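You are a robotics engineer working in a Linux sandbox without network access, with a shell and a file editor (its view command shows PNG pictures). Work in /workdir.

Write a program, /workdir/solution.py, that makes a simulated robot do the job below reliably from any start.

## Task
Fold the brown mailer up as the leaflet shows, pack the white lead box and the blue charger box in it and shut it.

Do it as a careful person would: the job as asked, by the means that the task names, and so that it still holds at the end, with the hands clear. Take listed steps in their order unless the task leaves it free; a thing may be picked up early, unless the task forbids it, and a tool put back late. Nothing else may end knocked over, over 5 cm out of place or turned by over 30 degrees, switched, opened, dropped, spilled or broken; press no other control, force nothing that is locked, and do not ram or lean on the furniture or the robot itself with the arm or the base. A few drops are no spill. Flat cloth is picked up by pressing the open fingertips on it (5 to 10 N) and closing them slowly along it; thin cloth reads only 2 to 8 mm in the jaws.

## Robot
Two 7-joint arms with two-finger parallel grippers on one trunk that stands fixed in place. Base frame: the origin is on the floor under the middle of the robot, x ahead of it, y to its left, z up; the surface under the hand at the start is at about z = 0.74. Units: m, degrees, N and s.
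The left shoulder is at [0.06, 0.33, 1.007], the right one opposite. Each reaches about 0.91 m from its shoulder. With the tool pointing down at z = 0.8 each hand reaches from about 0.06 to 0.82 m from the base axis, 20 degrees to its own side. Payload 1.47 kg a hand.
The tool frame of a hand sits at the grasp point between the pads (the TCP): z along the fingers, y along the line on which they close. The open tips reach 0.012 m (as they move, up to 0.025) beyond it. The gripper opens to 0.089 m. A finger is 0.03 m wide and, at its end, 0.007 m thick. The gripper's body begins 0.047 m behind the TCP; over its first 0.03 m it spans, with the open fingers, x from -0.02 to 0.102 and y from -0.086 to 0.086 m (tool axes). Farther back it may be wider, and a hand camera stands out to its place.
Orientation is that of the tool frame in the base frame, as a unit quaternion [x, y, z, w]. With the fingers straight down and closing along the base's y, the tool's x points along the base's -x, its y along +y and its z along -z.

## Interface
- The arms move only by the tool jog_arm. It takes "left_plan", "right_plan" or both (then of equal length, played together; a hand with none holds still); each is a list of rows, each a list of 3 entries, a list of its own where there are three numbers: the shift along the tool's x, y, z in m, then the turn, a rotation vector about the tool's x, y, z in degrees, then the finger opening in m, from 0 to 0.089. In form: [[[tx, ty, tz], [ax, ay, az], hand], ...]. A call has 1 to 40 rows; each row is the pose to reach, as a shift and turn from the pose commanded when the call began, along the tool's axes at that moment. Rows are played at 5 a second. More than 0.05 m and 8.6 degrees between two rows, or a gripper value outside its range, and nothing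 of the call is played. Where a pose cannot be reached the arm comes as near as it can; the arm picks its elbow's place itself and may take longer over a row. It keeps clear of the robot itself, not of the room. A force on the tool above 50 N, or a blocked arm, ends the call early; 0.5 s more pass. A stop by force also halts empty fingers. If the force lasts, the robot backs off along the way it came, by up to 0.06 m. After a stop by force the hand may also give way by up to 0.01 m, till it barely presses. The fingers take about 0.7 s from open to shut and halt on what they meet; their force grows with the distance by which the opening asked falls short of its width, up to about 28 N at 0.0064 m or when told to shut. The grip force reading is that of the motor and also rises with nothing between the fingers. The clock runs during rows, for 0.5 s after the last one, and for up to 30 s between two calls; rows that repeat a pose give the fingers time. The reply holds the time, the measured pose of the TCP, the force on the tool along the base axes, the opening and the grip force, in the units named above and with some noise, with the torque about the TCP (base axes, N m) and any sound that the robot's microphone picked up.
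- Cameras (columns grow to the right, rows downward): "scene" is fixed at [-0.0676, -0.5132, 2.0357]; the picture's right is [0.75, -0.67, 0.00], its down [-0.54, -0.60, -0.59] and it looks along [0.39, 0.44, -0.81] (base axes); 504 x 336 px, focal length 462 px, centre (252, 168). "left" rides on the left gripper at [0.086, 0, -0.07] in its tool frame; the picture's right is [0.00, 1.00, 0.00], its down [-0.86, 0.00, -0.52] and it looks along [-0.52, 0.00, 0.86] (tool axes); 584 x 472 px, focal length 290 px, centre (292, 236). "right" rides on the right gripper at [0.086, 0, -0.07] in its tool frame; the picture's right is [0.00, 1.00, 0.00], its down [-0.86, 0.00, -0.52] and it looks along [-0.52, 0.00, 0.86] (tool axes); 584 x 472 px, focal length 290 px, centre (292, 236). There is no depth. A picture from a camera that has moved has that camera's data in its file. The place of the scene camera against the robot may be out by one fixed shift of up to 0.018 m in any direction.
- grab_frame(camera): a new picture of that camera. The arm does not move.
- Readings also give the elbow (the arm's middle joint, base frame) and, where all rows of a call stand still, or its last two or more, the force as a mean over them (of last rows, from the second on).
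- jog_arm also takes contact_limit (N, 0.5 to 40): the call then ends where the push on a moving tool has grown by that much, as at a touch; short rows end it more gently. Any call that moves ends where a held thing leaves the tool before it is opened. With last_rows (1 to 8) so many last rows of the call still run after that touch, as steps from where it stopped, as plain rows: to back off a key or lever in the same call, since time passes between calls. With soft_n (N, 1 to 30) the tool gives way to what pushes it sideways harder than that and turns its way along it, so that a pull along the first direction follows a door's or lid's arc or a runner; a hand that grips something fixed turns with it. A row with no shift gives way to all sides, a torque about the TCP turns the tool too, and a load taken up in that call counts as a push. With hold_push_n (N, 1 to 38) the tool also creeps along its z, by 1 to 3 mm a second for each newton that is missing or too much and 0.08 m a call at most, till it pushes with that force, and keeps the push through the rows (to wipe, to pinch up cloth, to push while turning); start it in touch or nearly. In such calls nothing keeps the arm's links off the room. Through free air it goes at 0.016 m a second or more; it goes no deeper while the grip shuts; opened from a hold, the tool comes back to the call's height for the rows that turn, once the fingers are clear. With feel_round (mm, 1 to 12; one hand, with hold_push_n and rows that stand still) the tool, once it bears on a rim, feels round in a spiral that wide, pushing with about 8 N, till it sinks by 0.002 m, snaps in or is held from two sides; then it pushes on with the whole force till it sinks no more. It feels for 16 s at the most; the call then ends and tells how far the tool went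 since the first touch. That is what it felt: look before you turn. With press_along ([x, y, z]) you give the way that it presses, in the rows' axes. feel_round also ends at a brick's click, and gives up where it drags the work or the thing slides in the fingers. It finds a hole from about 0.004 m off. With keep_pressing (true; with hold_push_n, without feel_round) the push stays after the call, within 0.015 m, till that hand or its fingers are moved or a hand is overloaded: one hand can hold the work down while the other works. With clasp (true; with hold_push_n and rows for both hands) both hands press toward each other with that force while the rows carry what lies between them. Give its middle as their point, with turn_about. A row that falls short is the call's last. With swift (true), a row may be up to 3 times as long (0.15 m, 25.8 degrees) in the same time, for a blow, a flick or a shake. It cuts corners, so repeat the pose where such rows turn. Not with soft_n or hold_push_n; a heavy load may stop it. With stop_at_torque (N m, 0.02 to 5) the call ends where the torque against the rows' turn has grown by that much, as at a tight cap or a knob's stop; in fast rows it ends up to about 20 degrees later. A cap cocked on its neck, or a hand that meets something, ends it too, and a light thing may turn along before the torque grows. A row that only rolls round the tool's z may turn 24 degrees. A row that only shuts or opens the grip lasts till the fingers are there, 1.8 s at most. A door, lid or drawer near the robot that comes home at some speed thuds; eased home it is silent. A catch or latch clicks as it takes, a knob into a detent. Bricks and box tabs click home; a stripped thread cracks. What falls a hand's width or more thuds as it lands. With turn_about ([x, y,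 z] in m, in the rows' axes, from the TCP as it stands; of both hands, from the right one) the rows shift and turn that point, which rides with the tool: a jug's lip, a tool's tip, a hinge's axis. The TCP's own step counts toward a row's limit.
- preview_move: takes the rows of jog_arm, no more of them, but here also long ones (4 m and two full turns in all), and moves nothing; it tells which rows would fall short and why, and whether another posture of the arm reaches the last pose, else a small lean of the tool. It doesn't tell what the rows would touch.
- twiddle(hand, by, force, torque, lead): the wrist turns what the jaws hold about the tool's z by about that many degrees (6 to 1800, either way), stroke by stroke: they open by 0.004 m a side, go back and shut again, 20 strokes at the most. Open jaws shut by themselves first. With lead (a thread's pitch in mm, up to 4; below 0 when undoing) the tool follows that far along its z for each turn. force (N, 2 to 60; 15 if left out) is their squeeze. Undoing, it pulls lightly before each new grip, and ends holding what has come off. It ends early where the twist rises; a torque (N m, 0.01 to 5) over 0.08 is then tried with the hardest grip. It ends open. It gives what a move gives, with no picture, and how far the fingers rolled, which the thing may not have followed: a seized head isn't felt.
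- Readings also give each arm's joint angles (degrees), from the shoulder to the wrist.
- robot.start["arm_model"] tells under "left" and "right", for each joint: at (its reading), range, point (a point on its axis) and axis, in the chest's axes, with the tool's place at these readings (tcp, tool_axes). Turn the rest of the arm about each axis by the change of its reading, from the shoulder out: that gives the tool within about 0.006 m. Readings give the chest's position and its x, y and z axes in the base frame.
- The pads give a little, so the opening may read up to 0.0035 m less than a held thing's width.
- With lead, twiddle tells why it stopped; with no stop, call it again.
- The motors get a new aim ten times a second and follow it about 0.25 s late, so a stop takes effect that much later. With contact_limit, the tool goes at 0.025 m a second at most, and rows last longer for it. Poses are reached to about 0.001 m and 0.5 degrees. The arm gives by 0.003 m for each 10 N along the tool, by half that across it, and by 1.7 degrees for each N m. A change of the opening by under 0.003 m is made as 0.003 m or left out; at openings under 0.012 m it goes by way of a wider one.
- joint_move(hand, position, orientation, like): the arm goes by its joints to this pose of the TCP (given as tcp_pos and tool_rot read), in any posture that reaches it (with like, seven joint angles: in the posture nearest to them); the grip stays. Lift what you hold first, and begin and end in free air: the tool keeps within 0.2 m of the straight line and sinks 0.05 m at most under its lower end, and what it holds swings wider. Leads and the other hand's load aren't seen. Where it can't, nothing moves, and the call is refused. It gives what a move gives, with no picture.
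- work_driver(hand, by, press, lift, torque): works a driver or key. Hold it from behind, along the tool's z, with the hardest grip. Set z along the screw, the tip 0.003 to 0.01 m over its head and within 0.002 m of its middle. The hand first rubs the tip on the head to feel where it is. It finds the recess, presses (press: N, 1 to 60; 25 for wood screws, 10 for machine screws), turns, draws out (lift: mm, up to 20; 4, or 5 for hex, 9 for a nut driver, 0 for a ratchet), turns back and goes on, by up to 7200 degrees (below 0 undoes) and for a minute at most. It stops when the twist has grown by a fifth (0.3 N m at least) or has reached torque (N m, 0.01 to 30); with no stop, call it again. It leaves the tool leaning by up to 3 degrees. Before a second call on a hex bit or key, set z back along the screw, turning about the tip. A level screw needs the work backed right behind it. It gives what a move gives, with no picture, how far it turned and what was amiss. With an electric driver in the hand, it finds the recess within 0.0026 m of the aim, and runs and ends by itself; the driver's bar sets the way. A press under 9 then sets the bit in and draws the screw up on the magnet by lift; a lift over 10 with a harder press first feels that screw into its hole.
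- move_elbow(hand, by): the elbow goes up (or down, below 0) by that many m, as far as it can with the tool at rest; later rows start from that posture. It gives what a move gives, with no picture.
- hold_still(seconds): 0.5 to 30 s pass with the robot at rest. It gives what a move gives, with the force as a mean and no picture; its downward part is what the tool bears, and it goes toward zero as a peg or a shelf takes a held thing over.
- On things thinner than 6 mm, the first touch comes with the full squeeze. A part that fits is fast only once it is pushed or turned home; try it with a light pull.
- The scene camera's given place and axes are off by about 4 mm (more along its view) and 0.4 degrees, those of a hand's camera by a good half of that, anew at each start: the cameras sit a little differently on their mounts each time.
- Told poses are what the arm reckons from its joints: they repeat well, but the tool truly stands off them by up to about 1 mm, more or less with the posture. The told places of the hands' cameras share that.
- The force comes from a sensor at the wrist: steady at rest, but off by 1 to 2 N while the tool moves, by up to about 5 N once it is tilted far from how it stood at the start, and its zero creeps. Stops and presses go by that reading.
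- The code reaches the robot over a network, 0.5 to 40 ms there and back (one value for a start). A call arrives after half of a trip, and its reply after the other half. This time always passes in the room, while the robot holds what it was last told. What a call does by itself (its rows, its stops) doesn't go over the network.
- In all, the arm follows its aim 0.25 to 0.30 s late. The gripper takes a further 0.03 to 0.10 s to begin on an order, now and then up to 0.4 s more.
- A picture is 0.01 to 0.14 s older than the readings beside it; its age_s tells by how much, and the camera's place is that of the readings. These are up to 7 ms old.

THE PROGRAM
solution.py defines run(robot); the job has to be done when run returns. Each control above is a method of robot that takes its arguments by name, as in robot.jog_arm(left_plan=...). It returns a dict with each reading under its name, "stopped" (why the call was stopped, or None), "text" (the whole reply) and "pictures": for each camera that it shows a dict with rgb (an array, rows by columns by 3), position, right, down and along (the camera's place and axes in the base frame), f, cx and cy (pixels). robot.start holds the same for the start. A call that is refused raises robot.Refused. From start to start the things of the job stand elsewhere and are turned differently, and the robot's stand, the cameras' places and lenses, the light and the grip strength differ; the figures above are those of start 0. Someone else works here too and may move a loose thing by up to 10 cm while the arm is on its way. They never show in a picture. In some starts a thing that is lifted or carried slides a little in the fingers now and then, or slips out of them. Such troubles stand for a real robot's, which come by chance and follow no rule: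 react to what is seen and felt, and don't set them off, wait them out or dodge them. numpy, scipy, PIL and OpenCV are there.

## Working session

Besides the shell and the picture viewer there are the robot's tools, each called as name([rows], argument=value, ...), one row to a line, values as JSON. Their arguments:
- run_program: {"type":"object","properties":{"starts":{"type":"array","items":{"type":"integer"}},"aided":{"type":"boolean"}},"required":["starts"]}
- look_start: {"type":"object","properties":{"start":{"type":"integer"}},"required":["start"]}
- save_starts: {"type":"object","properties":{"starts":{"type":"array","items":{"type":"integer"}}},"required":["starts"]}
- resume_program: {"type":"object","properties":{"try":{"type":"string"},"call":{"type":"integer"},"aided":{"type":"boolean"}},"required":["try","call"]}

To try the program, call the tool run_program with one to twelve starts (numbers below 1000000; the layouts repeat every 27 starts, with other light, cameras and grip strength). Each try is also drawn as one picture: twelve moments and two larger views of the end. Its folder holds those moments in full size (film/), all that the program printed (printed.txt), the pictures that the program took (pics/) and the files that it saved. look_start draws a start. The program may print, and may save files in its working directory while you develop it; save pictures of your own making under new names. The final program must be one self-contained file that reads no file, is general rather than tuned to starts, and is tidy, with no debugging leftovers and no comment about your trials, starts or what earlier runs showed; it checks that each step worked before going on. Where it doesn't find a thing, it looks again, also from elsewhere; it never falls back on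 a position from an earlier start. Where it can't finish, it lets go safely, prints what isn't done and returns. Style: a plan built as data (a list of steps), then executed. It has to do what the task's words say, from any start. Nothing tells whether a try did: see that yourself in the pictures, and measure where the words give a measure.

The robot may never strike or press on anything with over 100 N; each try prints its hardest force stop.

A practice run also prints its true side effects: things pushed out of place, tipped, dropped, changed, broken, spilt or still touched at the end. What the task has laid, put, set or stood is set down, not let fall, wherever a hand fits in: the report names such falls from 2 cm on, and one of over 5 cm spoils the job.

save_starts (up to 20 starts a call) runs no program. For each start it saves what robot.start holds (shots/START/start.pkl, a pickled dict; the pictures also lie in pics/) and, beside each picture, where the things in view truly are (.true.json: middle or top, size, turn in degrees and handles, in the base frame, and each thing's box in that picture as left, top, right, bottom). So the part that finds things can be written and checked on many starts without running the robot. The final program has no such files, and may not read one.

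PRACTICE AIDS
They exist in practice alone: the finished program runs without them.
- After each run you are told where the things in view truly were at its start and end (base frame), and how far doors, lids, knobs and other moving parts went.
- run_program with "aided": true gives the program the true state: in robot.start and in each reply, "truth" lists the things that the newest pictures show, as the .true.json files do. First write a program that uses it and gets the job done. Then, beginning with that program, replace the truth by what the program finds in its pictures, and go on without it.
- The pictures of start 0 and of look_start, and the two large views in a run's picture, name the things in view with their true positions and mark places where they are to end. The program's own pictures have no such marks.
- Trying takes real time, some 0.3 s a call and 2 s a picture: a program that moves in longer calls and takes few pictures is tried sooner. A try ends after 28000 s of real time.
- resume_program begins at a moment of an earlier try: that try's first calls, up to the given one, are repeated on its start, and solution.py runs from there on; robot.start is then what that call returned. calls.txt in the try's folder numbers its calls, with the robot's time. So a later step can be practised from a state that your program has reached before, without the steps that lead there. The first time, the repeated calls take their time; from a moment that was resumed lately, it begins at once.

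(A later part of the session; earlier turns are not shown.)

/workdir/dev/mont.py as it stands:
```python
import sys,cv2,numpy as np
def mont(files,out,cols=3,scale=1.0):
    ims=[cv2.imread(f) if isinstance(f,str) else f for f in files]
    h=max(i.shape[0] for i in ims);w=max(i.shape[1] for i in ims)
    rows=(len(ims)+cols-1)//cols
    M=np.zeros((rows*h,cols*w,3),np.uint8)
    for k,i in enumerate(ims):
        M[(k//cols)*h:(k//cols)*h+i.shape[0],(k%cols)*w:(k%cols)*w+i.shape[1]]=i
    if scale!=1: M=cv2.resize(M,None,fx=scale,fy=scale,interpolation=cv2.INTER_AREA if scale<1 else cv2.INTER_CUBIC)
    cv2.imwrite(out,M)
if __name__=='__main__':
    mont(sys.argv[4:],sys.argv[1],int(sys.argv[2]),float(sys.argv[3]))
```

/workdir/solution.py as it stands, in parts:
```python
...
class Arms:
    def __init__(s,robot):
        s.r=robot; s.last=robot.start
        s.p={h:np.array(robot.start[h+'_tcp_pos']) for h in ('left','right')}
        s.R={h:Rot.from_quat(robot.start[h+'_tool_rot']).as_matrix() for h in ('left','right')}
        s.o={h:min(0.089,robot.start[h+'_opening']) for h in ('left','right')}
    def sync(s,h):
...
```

View /workdir/runs/002_start0/film.png

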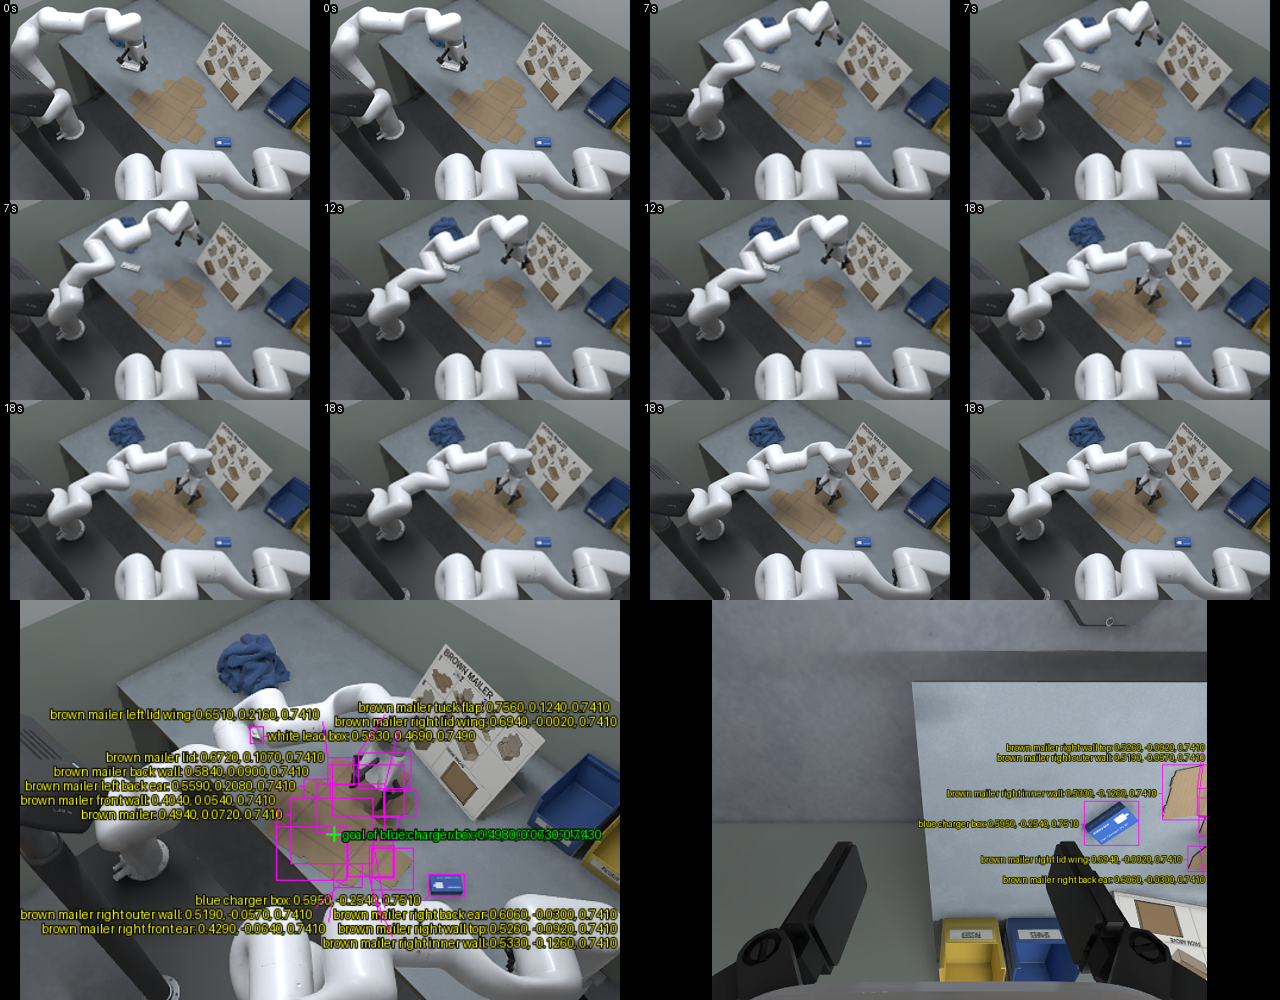

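```bash
cd /workdir; python3 - <<'E'
import cv2,sys
sys.path.insert(0,'dev')
from mont import mont
ims=[cv2.rotate(cv2.imread(f'runs/002_start0/pics/{k:03d}_left.png'),cv2.ROTATE_180) for k in (3,6,8,10,12,15,17,19,22)]
mont(ims,'dev/m.png',3,1)
E
```

```text
(no output)
```

View /workdir/dev/m.png

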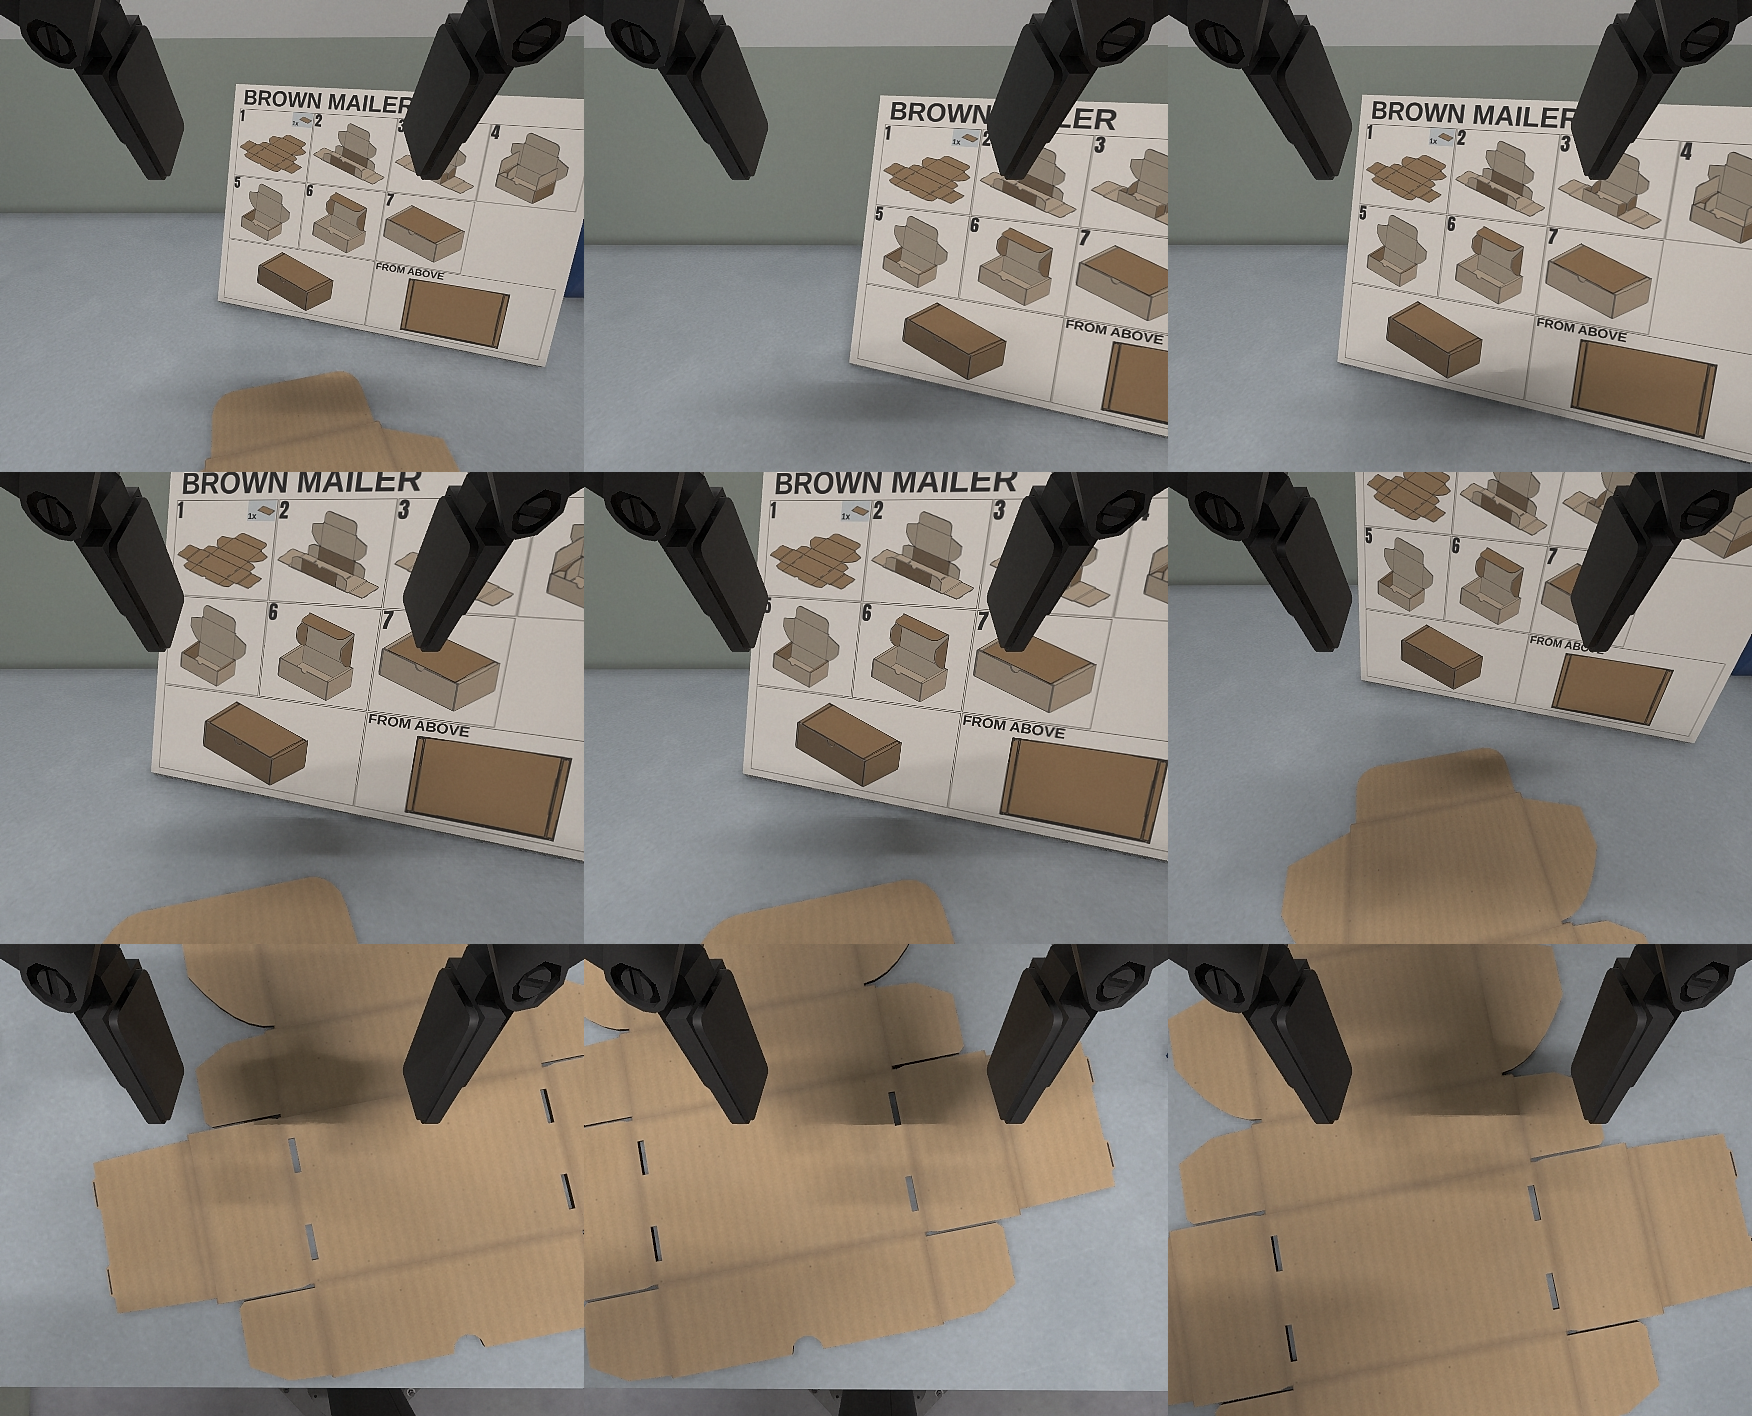

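```bash
cd /workdir; python3 - <<'E'
import cv2,sys
sys.path.insert(0,'dev')
from mont import mont
L=lambda k:cv2.rotate(cv2.imread(f'runs/002_start0/pics/{k:03d}_left.png'),cv2.ROTATE_180)
Z=lambda im,x,y,w=130,h=110:cv2.resize(im[y:y+h,x:x+w],(520,440),interpolation=cv2.INTER_CUBIC)
a=L(10);b=L(8);c=L(3)
mont([Z(a,265,20),Z(b,380,125),Z(c,480,120,104,88),Z(a,150,120),Z(a,255,125),Z(a,375,135)],'dev/m.png',3,1)
E
```

```text
(no output)
```

View /workdir/dev/m.png

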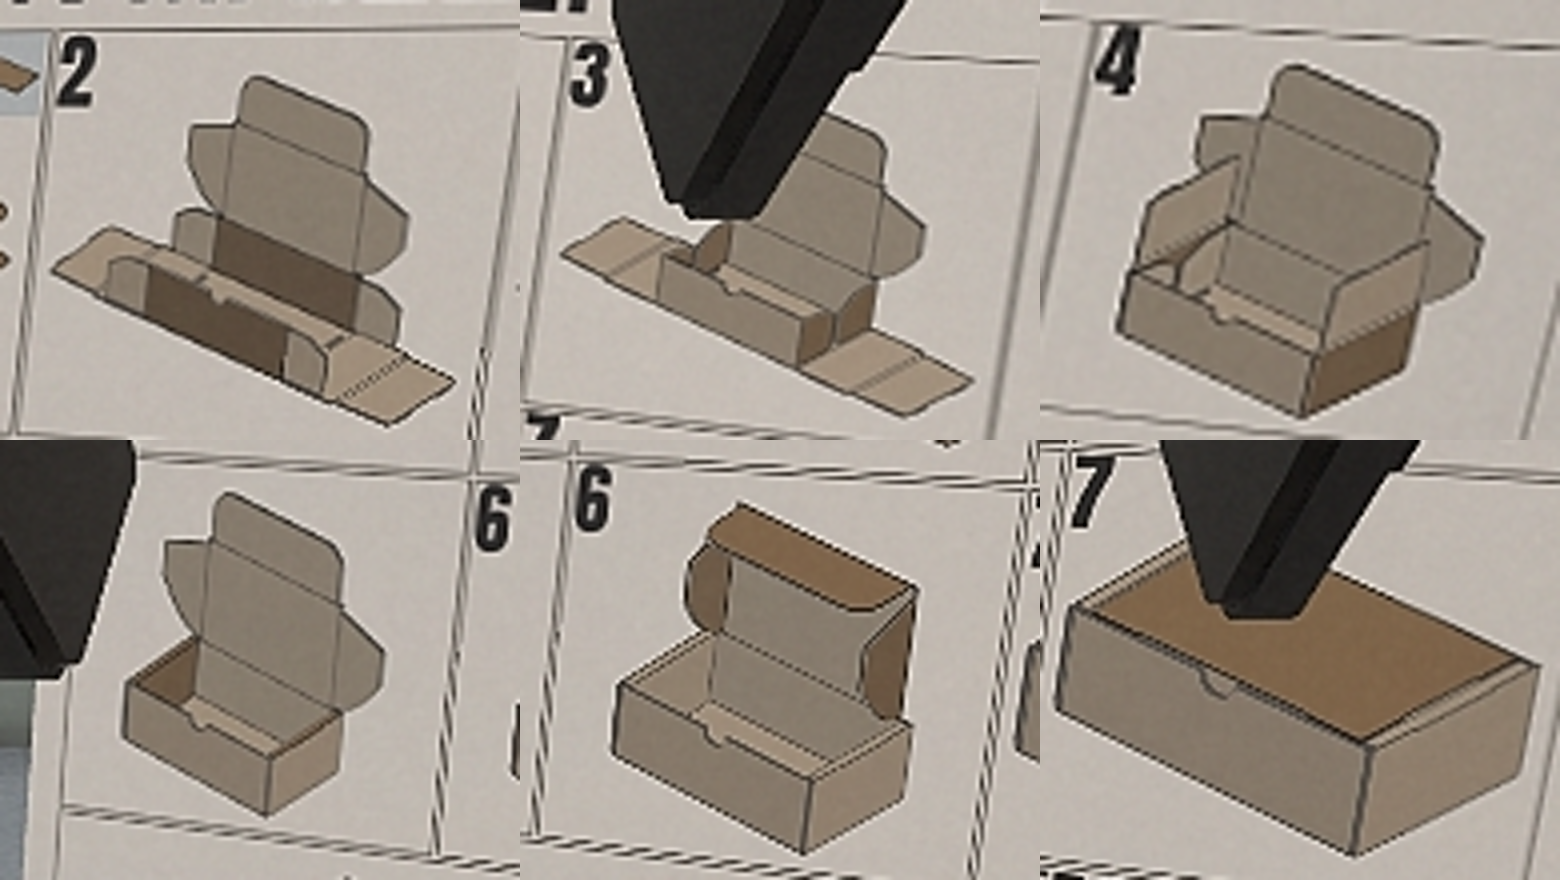

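```bash
cd /workdir; cat > dev/ortho.py <<'E'
import cv2,json,numpy as np
def load(f):
    im=cv2.imread(f); c=json.load(open(f.replace('.png','.json'))); c['bgr']=im; return c
def proj(c,P):
    d=P-np.array(c['position']); z=d@np.array(c['along'])
    return c['cx']+c['f']*(d@np.array(c['right']))/z, c['cy']+c['f']*(d@np.array(c['down']))/z
def ortho(c,ctr,yaw,z,ur=(-.26,.26),vr=(-.15,.32),s=3000):
    u=np.array([np.cos(np.radians(yaw)),np.sin(np.radians(yaw)),0]); v=np.cross([0,0,1],u)
    U,V=np.meshgrid(np.arange(ur[0],ur[1],1/s),np.arange(vr[1],vr[0],-1/s))
    P=np.array([ctr[0],ctr[1],z])+U[...,None]*u+V[...,None]*v
    x,y=proj(c,P)
    return cv2.remap(c['bgr'],x.astype('f4')-.5,y.astype('f4')-.5,cv2.INTER_CUBIC)
E
python3 - <<'E'
import sys; sys.path.insert(0,'dev')
from ortho import *
A=ortho(load('runs/002_start0/pics/017_left.png'),(0.494,0.072),-79,0.7425)
B=ortho(load('runs/002_start0/pics/022_left.png'),(0.494,0.072),-79,0.7425)
C=ortho(load('runs/002_start0/pics/015_left.png'),(0.494,0.072),-79,0.7425)
o=A.copy(); o[:,780:]=B[:,780:]; o[:600]=C[:600]
for u in np.arange(-.26,.261,.02):
    x=int((u+.26)*3000); cv2.line(o,(x,0),(x,o.shape[0]),(255,255,0),1); cv2.putText(o,'%d'%round(u*1000),(x+2,1400),0,.45,(0,255,255),1)
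for v in np.arange(-.14,.32,.02):
    y=int((.32-v)*3000); cv2.line(o,(0,y),(o.shape[1],y),(255,255,0),1); cv2.putText(o,'%d'%round(v*1000),(2,y-2),0,.45,(0,255,255),1)
cv2.imwrite('dev/m.png',o)
E
python3 -c "import mujoco" ; pip list 2>/dev/null | head -40
```

```text
(no output)
```

View /workdir/dev/m.png

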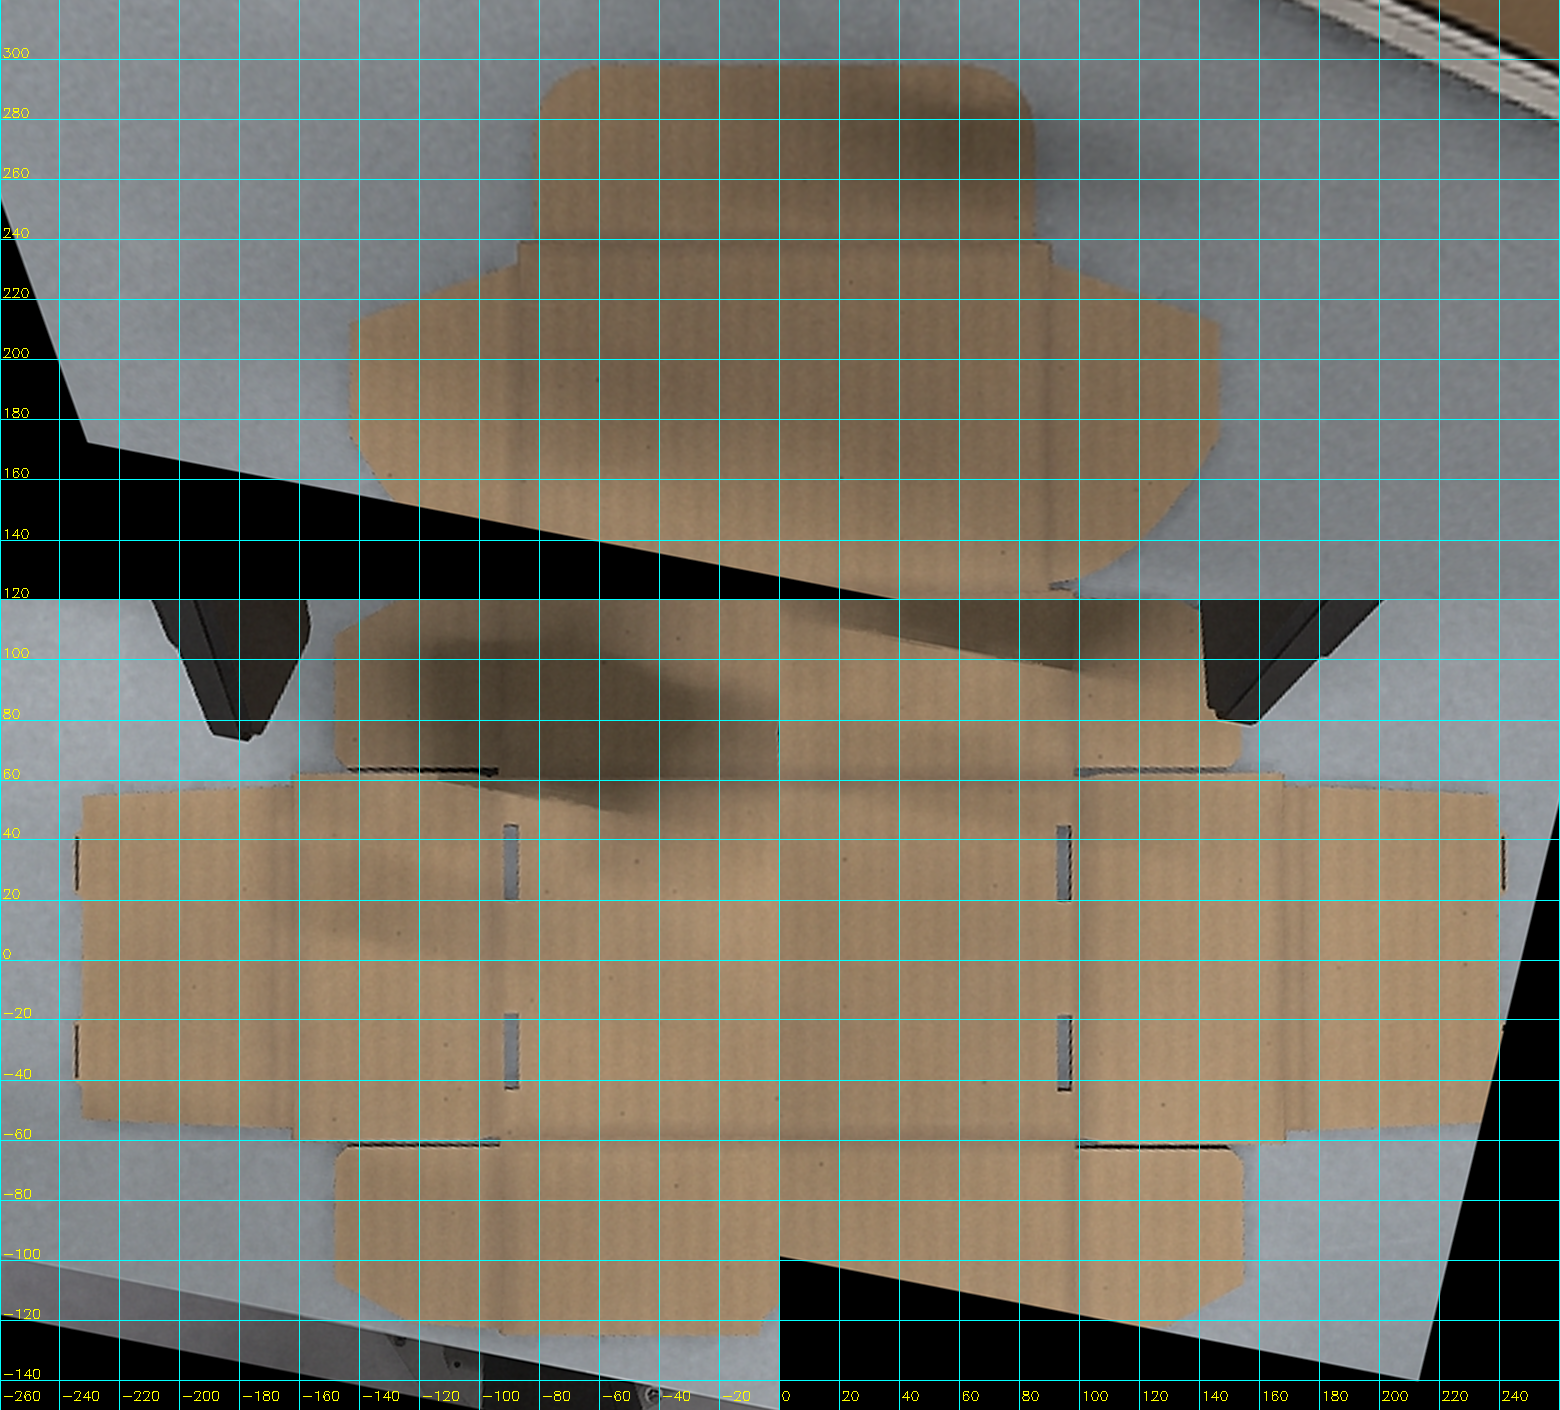

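```bash
cd /workdir; cat > dev/base.py <<'E'
import numpy as np, cv2, os, json, pickle
from scipy.spatial.transform import Rotation as Rot
np.set_printoptions(precision=4,suppress=True,linewidth=200)
H=('left','right')
def unit(v):
    v=np.asarray(v,float); return v/np.linalg.norm(v)
def frame(z,x=None,y=None):
    z=unit(z)
    if x is not None:
        x=np.asarray(x,float); x=unit(x-z*(x@z)); y=np.cross(z,x)
    else:
        y=np.asarray(y,float); y=unit(y-z*(y@z)); x=np.cross(y,z)
    return np.column_stack([x,y,z])
def rot(axis,deg): return Rot.from_rotvec(unit(axis)*np.radians(deg)).as_matrix()
def tiplen(o): return 0.012+np.sqrt(0.055**2-(o/2-0.009)**2)-0.04204
def sind(a): return np.sin(np.radians(a))
def cosd(a): return np.cos(np.radians(a))
class Arms:
    def __init__(s,robot):
        s.r=robot; s.last=robot.start; s.p={}; s.R={}
        for h in H: s.sync(h)
        s.o={h:min(0.089,max(0,robot.start[h+'_opening'])) for h in H}
        for h in H:
            if s.o[h]<0.003: s.o[h]=0
        s.O=np.zeros(3); s.M=np.eye(3)
    def sync(s,h):
        s.p[h]=np.array(s.last[h+'_tcp_pos']); s.R[h]=Rot.from_quat(s.last[h+'_tool_rot']).as_matrix()
    def play(s,left=None,right=None,step=0.04,astep=8,quiet=False,**kw):
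        """lists of (p,R,o) in the base frame"""
        ways={h:w for h,w in (('left',left),('right',right)) if w}
        n=max(len(w) for w in ways.values())
        cur={h:(s.p[h],s.R[h],s.o[h]) for h in ways}; rows={h:[] for h in ways}
        for i in range(n):
            seg={};m=1
            for h,w in ways.items():
                p,R,o=w[min(i,len(w)-1)]; p0,R0,o0=cur[h]
                p=p0 if p is None else np.asarray(p,float); R=R0 if R is None else R; o=o0 if o is None else o
                rv=Rot.from_matrix(R0.T@R).as_rotvec()
                m=max(m,int(np.ceil(np.linalg.norm(p-p0)/step-1e-6)),int(np.ceil(np.degrees(np.linalg.norm(rv))/astep-1e-6)))
                seg[h]=(p0,R0,o0,p,rv,o); cur[h]=(p,R,o)
            for h,(p0,R0,o0,p,rv,o) in seg.items():
                for k in range(1,m+1): rows[h].append((p0+(p-p0)*k/m,R0@Rot.from_rotvec(rv*k/m).as_matrix(),o0+(o-o0)*k/m))
        N=len(next(iter(rows.values())))
        for a in range(0,N,40):
            args={}
            for h in rows:
                args[h+'_plan']=[[list(map(float,s.R[h].T@(p-s.p[h]))),list(map(float,Rot.from_matrix(s.R[h].T@R).as_rotvec(degrees=True))),float(np.clip(o,0,.089))] for p,R,o in rows[h][a:a+40]]
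            s.last=s.r.jog_arm(**args,**kw)
            for h in rows: s.p[h],s.R[h],s.o[h]=rows[h][a:a+40][-1]
            odd=[l for l in s.last['text'].split('\n') if not l.startswith(('left_','right_','time','chest','left joints','right joints','truth'))]
            msg=''
            for h in rows:
                err=np.array(s.last[h+'_tcp_pos'])-s.p[h]
                msg+=f" {h[0]} tip{np.round(s.tip(h)*1000,1)} e{np.round(s.M.T@err*1000,1)} F{np.round(s.M.T@s.last[h+'_contact_force'],1)} o{s.last[h+'_opening']*1000:.1f}"
            if not quiet or odd: print('t%.0f'%s.last['time'],msg,s.last['stopped'] or '',odd or '')
            if s.last['stopped'] or any('reach' in l for l in odd) or 'hold_push_n' in kw:
                for h in rows: s.sync(h)
                if s.last['stopped'] or any('reach' in l for l in odd): break
        return s.last
    def tip(s,h):
        R=Rot.from_quat(s.last[h+'_tool_rot']).as_matrix()
        return s.M.T@(np.array(s.last[h+'_tcp_pos'])+R[:,2]*tiplen(s.last[h+'_opening'])-s.O)
    def pose(s,pt,R,o=0,off=(0,0,0)):
        """mailer frame pose of the point 'off' from the middle of the tips -> base"""
        Rb=s.M@R
        return (s.O+s.M@np.asarray(pt,float)-Rb@(np.array([0,0,tiplen(o)])+np.asarray(off,float)),Rb,o)
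    def truth(s,cams=('scene',),say=True):
        T={}
        for c in cams:
            r=s.r.grab_frame(camera=c)
            for t in r.get('truth',[]): T[t['name'].replace('brown mailer ','')]=t
        s.T=T
        if say: s.show(T)
        return T
    def show(s,T=None):
        if T is None: T={t['name'].replace('brown mailer ',''):t for t in s.last.get('truth',[])}
        m=T.get('brown mailer',{})
        print('   TRUTH',m.get('centre'),m.get('yaw'),m.get('tilt'),{k:round(t['now']) for k,t in T.items() if 'now' in t and abs(t['now'])>0.6})
        return T
    def setframe(s,c,yaw,z=0.74):
        s.O=np.array([c[0],c[1],z]); s.M=rot([0,0,1],yaw)
E
cat > dev/e1.py <<'E'
def run(robot):
    A=Arms(robot)
    T={t['name']:t for t in robot.start['truth']}; m=T['brown mailer']; A.setframe(m['centre'],m['yaw'])
    P=A.pose
    # left holds the base, leaning to the left, camera to the left
    RL=rot([0,1,0],-30)@frame([0,0,-1],x=[-1,0,0])
    RR=rot([0,1,0],20)@frame([0,0,-1],x=[1,0,0])
    A.play(left=[P([-.05,0,.15],RL,0)],right=[P([.05,-.135,.15],RR,0)]); print(A.last['text'])
    A.play(left=[P([-.05,0,.02],RL,0)],right=[P([.05,-.14,.02],RR,0)])
    A.play(left=[P([-.05,0,-.01],RL,0,off=[.015,0,0])],contact_limit=3,step=.002)
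    A.play(right=[P([.05,-.14,-.01],RR,0,off=[.015,0,0])],contact_limit=3,step=.002)
    A.truth(('right','left','scene'))
E
cat dev/base.py dev/e1.py > solution.py
```

```text
(no output)
```

run_program(starts=[0], aided=true)

```text
start 0: the program ran to its end; ended at 23 s after 8 calls; force stops 0; side effects: none; picture: runs/003_start0/film.png
truly, at the start (base frame, m): brown mailer middle [0.494, 0.072, 0.741], turned -79.0 degrees; white lead box middle [0.563, 0.469, 0.749], turned 119.0 degrees; brown mailer inside top [0.498, 0.073, 0.743], turned -79.0 degrees; blue charger box middle [0.595, -0.254, 0.751], turned 138.0 degrees; brown mailer left inner wall middle [0.455, 0.27, 0.741], turned to 0.0 degrees (shut 90.0, open 0.0); brown mailer left wall top middle [0.461, 0.236, 0.741], turned to 0.0 degrees (shut 90.0, open 0.0); brown mailer left outer wall middle [0.468, 0.2, 0.741], turned to -0.0 degrees (shut 90.0, open 0.0); brown mailer left back ear middle [0.559, 0.208, 0.741], turned to 0.0 degrees (shut 90.0, open 0.0); brown mailer left front ear middle [0.382, 0.173, 0.741], turned to -0.0 degrees (shut 90.0, open 0.0); brown mailer left lid wing middle [0.651, 0.216, 0.741], turned to 0.0 degrees (shut 90.0, open 0.0); brown mailer back wall middle [0.584, 0.09, 0.741], turned to -0.0 degrees (shut 90.0, open 0.0); brown mailer front wall middle [0.404, 0.054, 0.741], turned to 0.0 degrees (shut 90.0, open 0.0); brown mailer lid middle [0.672, 0.107, 0.741], turned to -0.0 degrees (shut 90.0, open 0.0); brown mailer tuck flap middle [0.756, 0.124, 0.741], turned to -0.0 degrees (shut 90.0, open 0.0); brown mailer right back ear middle [0.606, -0.03, 0.741], turned to 0.0 degrees (shut 90.0, open 0.0); brown mailer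 right outer wall middle [0.519, -0.057, 0.741], turned to -0.0 degrees (shut 90.0, open 0.0)
truly, at the end (base frame, m): brown mailer middle [0.494, 0.072, 0.741], turned -79.0 degrees; white lead box middle [0.563, 0.469, 0.749], turned 119.0 degrees; brown mailer inside top [0.498, 0.073, 0.743], turned -79.0 degrees; blue charger box middle [0.595, -0.254, 0.751], turned 138.0 degrees; brown mailer front wall middle [0.404, 0.054, 0.741], turned to 0.0 degrees (shut 90.0, open 0.0); brown mailer right front ear middle [0.429, -0.064, 0.741], turned to -0.0 degrees (shut 90.0, open 0.0); brown mailer right outer wall middle [0.519, -0.057, 0.741], turned to -0.0 degrees (shut 90.0, open 0.0); brown mailer left front ear middle [0.382, 0.173, 0.741], turned to -0.0 degrees (shut 90.0, open 0.0); brown mailer right wall top middle [0.526, -0.092, 0.741], turned to 0.0 degrees (shut 90.0, open 0.0); brown mailer left outer wall middle [0.468, 0.2, 0.741], turned to -0.0 degrees (shut 90.0, open 0.0); brown mailer left wall top middle [0.461, 0.236, 0.741], turned to 0.0 degrees (shut 90.0, open 0.0); brown mailer left back ear middle [0.559, 0.208, 0.741], turned to 0.0 degrees (shut 90.0, open 0.0); brown mailer right inner wall middle [0.533, -0.126, 0.741], turned to 0.0 degrees (shut 90.0, open 0.0); brown mailer left inner wall middle [0.455, 0.27, 0.741], turned to 0.0 degrees (shut 90.0, open 0.0); brown mailer back wall middle [0.584, 0.09, 0.741], turned to -0.0 degrees (shut 90.0, open 0.0); brown mailer right back ear middle [0.606, -0.03, 0.741], turned to 0.0 degrees (shut 90.0, open 0.0)
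truly, parts that move: brown mailer left inner wall turns from 90 (shut) to 0 (open) degrees: 0 at the start, 0 to 0 on the way, 0 at the end; brown mailer left wall top turns from 90 (shut) to 0 (open) degrees: 0 at the start, 0 to 0 on the way, 0 at the end; brown mailer left outer wall turns from 90 (shut) to 0 (open) degrees: -0 at the start, -0 to -0 on the way, -0 at the end; brown mailer left back ear turns from 90 (shut) to 0 (open) degrees: 0 at the start, 0 to 0 on the way, 0 at the end; brown mailer left front ear turns from 90 (shut) to 0 (open) degrees: -0 at the start, -0 to -0 on the way, -0 at the end; brown mailer left lid wing turns from 90 (shut) to 0 (open) degrees: 0 at the start, 0 to 0 on the way, 0 at the end; brown mailer back wall turns from 90 (shut) to 0 (open) degrees: -0 at the start, -0 to -0 on the way, -0 at the end; brown mailer front wall turns from 90 (shut) to 0 (open) degrees: 0 at the start, 0 to 0 on the way, 0 at the end
t3  l tip[-74.9   4.1 167.3] e[-23.4   2.7  18.8] F[0.  0.  0.5] o11.3 r tip[ 122.  -145.8  169.1] e[ 71.3 -11.7  20. ] F[ 0.4 -0.6  0.1] o11.6  ['left hand out of reach, approached as far as the arm can: row 13 (row 13: joint 2, 7 at its end (1 is at the shoulder); short by 0.008 m and 4.0 degrees)']
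time: 3.2
left_tcp_pos: [0.4803, 0.1564, 0.9298]
left_tool_rot: [0.515, 0.829, -0.139, 0.169]
left_contact_force: [0.0, 0.0, 0.5]
left_torque: [0.01, 0.03, 0.0]
left_opening: 0.0113
left_finger_force: 0.1
left_joint angles: [123.2, -115.7, -59.0, 132.1, -89.3, 104.2, -175.3]
left_elbow: [0.2491, 0.5358, 0.904]
left hand out of reach, approached as far as the arm can: row 13 (row 13: joint 2, 7 at its end (1 is at the shoulder); short by 0.008 m and 4.0 degrees)
right_tcp_pos: [0.3747, -0.0832, 0.9328]
right_tool_rot: [-0.681, 0.715, 0.119, 0.099]
right_contact_force: [-0.5, -0.5, 0.1]
right_torque: [0.05, -0.08, -0.01]
right_opening: 0.0116
right_finger_force: 0.0
right_joint angles: [-13.4, -22.0, 41.8, 141.2, 38.8, 54.7, 97.1]
right_elbow: [-0.0029, -0.279, 1.293]
left joints allow a turn about the tool's z of: [0.0, -350.0]
right joints allow a turn about the tool's z of: [90.0, -280.0]
chest position: [-0.0001, -0.0001, 1.0068]
chest axes: [[1.0, 0.0, 0.0], [0.0, 1.0, 0.0], [0.0, 0.0, 1.0]]
t4  l tip[-74.6   2.8 165.2] e[-22.7   1.5 146.1] F[0.  0.1 0.2] o0.0 r tip[ 107.6 -144.9  140.6] e[ 57.   -5.7 120.7] F[ 0.4 -0.6  0.4] o0.0  ['left hand out of reach, approached as far as the arm can: row 1 (row 1: joint 2, 7 at its end (1 is at the shoulder); short by 0.027 m and 3.0 degrees)']
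t6  l tip[-71.9   1.1 158. ] e[-13.7  -1.1  70.3] F[0.  0.2 0.2] o0.0  ['left hand out of reach, approached as far as the arm can: row 5 (row 5: joint 2, 7 at its end (1 is at the shoulder); short by 0.003 m and 1.0 degrees)']
t15  r tip[  72.8 -142.3   69.7] e[0.1 0.3 0.1] F[ 0.1 -0.4  0.3] o0.0  
t23  r tip[  42.2 -140.3    5.2] e[ 4.4 -0.2  6.6] F[ 0.5 -0.6  1. ] o0.0 stopped in row 38 (right hand): the force on the tool changed by as much as was asked; the commanded pose now lies on the row's line, as far along as the tool got ["stopped in row 38 (right hand): the force on the tool changed by as much as was asked; the commanded pose now lies on the row's line, as far along as the tool got"]
   TRUTH [0.494, 0.072, 0.741] -79.0 0 {}
```

```bash
cd /workdir; cat > dev/kin.py <<'E'
import numpy as np,pickle
from scipy.spatial.transform import Rotation as Rot
from scipy.optimize import least_squares
class Kin:
    def __init__(s,start,h):
        m=start['arm_model'][h]; s.q0=np.array(m['at']); s.rng=np.array(m['range']); s.pt=np.array(m['point']); s.ax=np.array(m['axis']); s.ax/=np.linalg.norm(s.ax,axis=1)[:,None]
        s.tcp=np.array(m['tcp']); s.R0=np.array(m['tool_axes']).T; s.c=np.array(start['chest position'])
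    def fk(s,q,all=False):
        R=np.eye(3); t=np.zeros(3); pts=[];axs=[]
        for i in range(7):
            pts.append(R@s.pt[i]+t+s.c); axs.append(R@s.ax[i])
            Ri=Rot.from_rotvec(s.ax[i]*np.radians(q[i]-s.q0[i])).as_matrix()
            t=t+R@(s.pt[i]-Ri@s.pt[i]); R=R@Ri
        if all: return R@s.tcp+t+s.c,R@s.R0,np.array(pts),np.array(axs)
        return R@s.tcp+t+s.c,R@s.R0
    def ik(s,p,R,q,n=60,w=0.0,qref=None):
        q=np.array(q,float)
        for _ in range(n):
            pp,RR,pts,axs=s.fk(q,True)
            e=np.r_[p-pp,0.3*Rot.from_matrix(R@RR.T).as_rotvec()]
            if np.linalg.norm(e)<1e-4 and _>5: break
            J=np.vstack([np.cross(axs,pp-pts).T,0.3*axs.T])
            Jp=J.T@np.linalg.inv(J@J.T+1e-4*np.eye(6))
            dq=Jp@e
            if qref is not None: dq+=(np.eye(7)-Jp@J)@np.radians(qref-q)*w
            dq*=min(1,0.3/max(1e-9,np.abs(dq).max()))
            q=np.clip(q+np.degrees(dq),s.rng[:,0]+2,s.rng[:,1]-2)
        return q,np.linalg.norm(e)
E
python3 - <<'E'
import sys,pickle,json; sys.path.insert(0,'dev')
from kin import *; from base import *
for s in range(14):
    st=pickle.load(open(f'shots/{s}/start.pkl','rb'))
    print(s,st['chest position'],st['left_tcp_pos'],st['right_tcp_pos'],st['left_joint angles'],st['right_joint angles'], st['pictures']['left']['f'], st['pictures']['scene']['position'])
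st=pickle.load(open('shots/0/start.pkl','rb'))
K=Kin(st,'left')
print(K.fk([123.2, -115.7, -59.0, 132.1, -89.3, 104.2, -175.3]))
for yaw in (0,45,90,135):
  for tilt in (0,30,60):
    R=rot([1,0,0],-tilt)@frame([0,0,-1],x=[cosd(yaw),sind(yaw),0])
    q,e=K.ik(np.array([.45,.05,.77]),R,[50,20,-20,80,0,70,40],w=.1,qref=np.array([50,20,0,80,0,70,40]))
    print(yaw,tilt,q.round(),round(e,4),K.fk(q,True)[2][3])
E
```

```text
0 [-0.0001, -0.0, 1.0068] [0.4727, 0.2688, 1.0127] [0.3934, -0.552, 1.0658] [76.9, -25.0, -58.6, 120.7, -22.1, 74.0, -152.8] [-56.7, -16.3, 19.8, 116.4, 5.5, 79.1, 141.2] 290.5 [-0.0676 -0.5132  2.0357]
1 [0.0001, 0.0003, 1.007] [0.3674, 0.1359, 1.0818] [0.4284, -0.1773, 1.0622] [61.2, -24.6, -22.8, 119.8, -9.3, 83.1, -138.5] [83.5, -26.8, -49.0, 116.8, -20.0, 81.8, -139.2] 290.5 [0.3754 0.5877 1.5893]
2 [0.0001, 0.0001, 1.0071] [0.4562, 0.0783, 1.0305] [0.3799, -0.2637, 1.0663] [27.9, -1.9, 4.5, 108.5, 0.1, 73.3, -147.7] [73.0, -45.0, -41.1, 126.5, -27.8, 90.4, -138.9] 290.5 [ 0.192  -0.7053  1.5457]
3 [0.0003, 0.0, 1.0073] [0.3678, 0.2812, 1.0743] [0.453, -0.0957, 1.0498] [63.7, -44.1, -36.1, 127.4, -24.2, 90.7, -144.2] [26.5, -4.4, 4.2, 108.2, 0.3, 76.1, -149.4] 290.5 [0.2908 0.6601 1.4767]
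4 [0.0, 0.0, 1.0071] [0.4771, 0.2934, 1.0073] [0.423, -0.1883, 1.0399] [76.4, -26.3, -61.0, 121.0, -23.9, 73.9, -154.8] [81.1, -28.8, -48.3, 121.8, -21.5, 79.1, -139.3] 290.5 [0.3665 0.6898 1.4571]
5 [0.0, -0.0001, 1.007] [0.4912, 0.2924, 1.0288] [0.4432, -0.1326, 0.9866] [75.2, -20.8, -61.0, 115.6, -18.8, 75.6, -159.3] [52.2, -8.8, -23.6, 122.4, -3.9, 65.7, -149.5] 290.5 [0.2798 0.7434 1.4385]
6 [0.0, 0.0001, 1.0069] [0.3913, 0.2466, 1.0478] [0.456, -0.0793, 0.9932] [75.2, -42.0, -43.8, 127.6, -27.7, 85.9, -138.2] [28.3, -1.1, 4.0, 113.9, 0.1, 67.3, -147.8] 290.5 [0.4087 0.8139 1.4622]
7 [0.0, 0.0001, 1.0071] [0.448, 0.1156, 1.0013] [0.3845, -0.2583, 1.0836] [31.8, -6.1, -2.7, 118.0, -0.3, 68.1, -150.8] [74.4, -43.2, -41.0, 122.8, -26.7, 92.2, -139.0] 290.5 [ 0.1961 -1.0192  1.6285]
8 [-0.0, -0.0002, 1.0071] [0.4252, 0.1822, 1.0023] [0.4668, -0.1525, 0.9873] [38.6, -16.3, -14.9, 127.3, -4.5, 68.6, -154.1] [107.8, -27.0, -73.4, 118.4, -27.2, 71.9, -134.5] 290.5 [0.2646 0.675  1.4726]
9 [0.0001, 0.0, 1.007] [0.4283, 0.4085, 1.0616] [0.527, -0.0249, 1.0209] [-69.1, -30.6, 44.2, 120.5, 20.9, 82.9, 148.2] [7.6, 18.0, 30.8, 87.8, -9.3, 76.8, -140.8] 290.5 [ 0.1716 -0.4765  1.8948]
10 [0.0001, 0.0001, 1.007] [0.4573, 0.0711, 1.0341] [0.3844, -0.2578, 1.0631] [27.8, -0.9, 5.3, 107.0, 0.1, 74.0, -146.9] [73.2, -43.3, -41.7, 126.3, -27.1, 89.0, -139.2] 290.5 [ 0.3257 -1.1006  1.6544]
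11 [0.0, 0.0001, 1.007] [0.5064, 0.425, 0.9956] [0.4483, -0.1143, 1.0288] [-24.4, -3.6, 12.1, 116.1, 0.8, 67.4, 167.4] [36.5, -6.7, -7.0, 114.1, -0.9, 72.6, -150.3] 290.5 [ 0.1397 -0.6419  1.3953]
12 [-0.0001, 0.0001, 1.007] [0.4548, 0.0868, 0.9981] [0.4135, -0.2077, 1.0761] [28.4, -2.2, 3.2, 114.3, 0.2, 67.9, -148.4] [79.5, -32.5, -45.2, 118.2, -22.5, 86.2, -139.3] 290.5 [0.4316 0.4295 1.6057]
13 [0.0002, 0.0001, 1.0069] [0.4506, 0.412, 0.9788] [0.3896, -0.0358, 1.0733] [-64.4, -21.1, 47.2, 128.9, 16.7, 66.7, 154.3] [37.2, -7.3, 4.2, 107.4, 0.6, 79.9, -138.7] 290.5 [ 0.1917 -0.543   1.4294]
(array([0.4802, 0.1563, 0.93  ]), array([[-0.4116,  0.9009,  0.1378],
       [ 0.8072,  0.4305, -0.4038],
       [-0.4231, -0.055 , -0.9044]]))
0 0 [ 47.  21. -11. 126.   7.  33.  31.] 0.0001 [0.1725 0.2247 1.2614]
0 30 [ 30.  19.   1. 133.  66.  28. -29.] 0.0002 [0.1851 0.2582 1.2672]
0 60 [ 25.  27. -10. 133.  95.  61. -65.] 0.0002 [0.2253 0.2619 1.2447]
45 0 [ 52.  22. -16. 126.  11.  33.  73.] 0.0001 [0.1671 0.2172 1.2606]
45 30 [ 34.  19.  -4. 133.  67.  29.  15.] 0.0002 [0.182  0.2525 1.267 ]
45 60 [ 25.  27.  -9. 133.  95.  60. -20.] 0.0002 [0.2257 0.2632 1.2448]
90 0 [ 58.  22. -22. 126.  15.  34. 115.] 0.0001 [0.1603 0.208  1.2591]
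90 30 [ 37.  19.  -7. 133.  69.  30.  59.] 0.0001 [0.1792 0.2475 1.2667]
90 60 [ 24.  27.  -9. 133.  95.  60.  25.] 0.0001 [0.2261 0.2645 1.2449]
135 0 [ 64.  24. -28. 126.  19.  35. 157.] 0.0001 [0.1527 0.1979 1.2569]
135 30 [ 44.  20. -14. 132.  71.  32. 103.] 0.0001 [0.1738 0.2377 1.2659]
135 60 [ 27.  27. -12. 133.  95.  61.  70.] 0.0001 [0.2239 0.2573 1.2443]
```

```bash
cd /workdir; cat >> dev/base.py <<'E'
    def jm(s,h,pose,like):
        p,R,o=pose
        s.last=s.r.joint_move(hand=h,position=list(map(float,p)),orientation=list(map(float,Rot.from_matrix(R).as_quat())),like=like)
        s.p[h],s.R[h]=np.array(p),R
        print('jm',h,s.last[h+'_joint angles'],np.round((np.array(s.last[h+'_tcp_pos'])-p)*1000,1),s.last['stopped'])
    def home(s):
        D=frame([0,0,-1],x=[1,0,0])
        for h,sg in sorted((('left',1),('right',-1)),key=lambda a:-a[1]*s.p[a[0]][1]):
            s.jm(h,([.42,sg*.33,1.0],D,0),[0,-15,0,125,0,60,0])
E
cat > dev/e1.py <<'E'
def run(robot):
    A=Arms(robot)
    T={t['name']:t for t in robot.start['truth']}; m=T['brown mailer']; A.setframe(m['centre'],m['yaw'])
    P=A.pose
    A.home()
    # left holds the base, leaning to the left, camera to the left
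    RL=rot([0,1,0],-30)@frame([0,0,-1],x=[-1,0,0])
    RR=rot([0,1,0],20)@frame([0,0,-1],x=[1,0,0])
    A.play(left=[P([-.05,0,.15],RL,0)],right=[P([.05,-.135,.15],RR,0)]); print(A.last['text'])
    A.play(left=[P([-.05,0,.02],RL,0)],right=[P([.05,-.14,.02],RR,0)])
    A.play(left=[P([-.05,0,-.01],RL,0,off=[.015,0,0])],contact_limit=3,step=.002)
    A.play(right=[P([.05,-.14,-.01],RR,0,off=[.015,0,0])],contact_limit=3,step=.002)
    A.truth(('right','left','scene'))
E
cat dev/base.py dev/e1.py > solution.py
```

```text
(no output)
```

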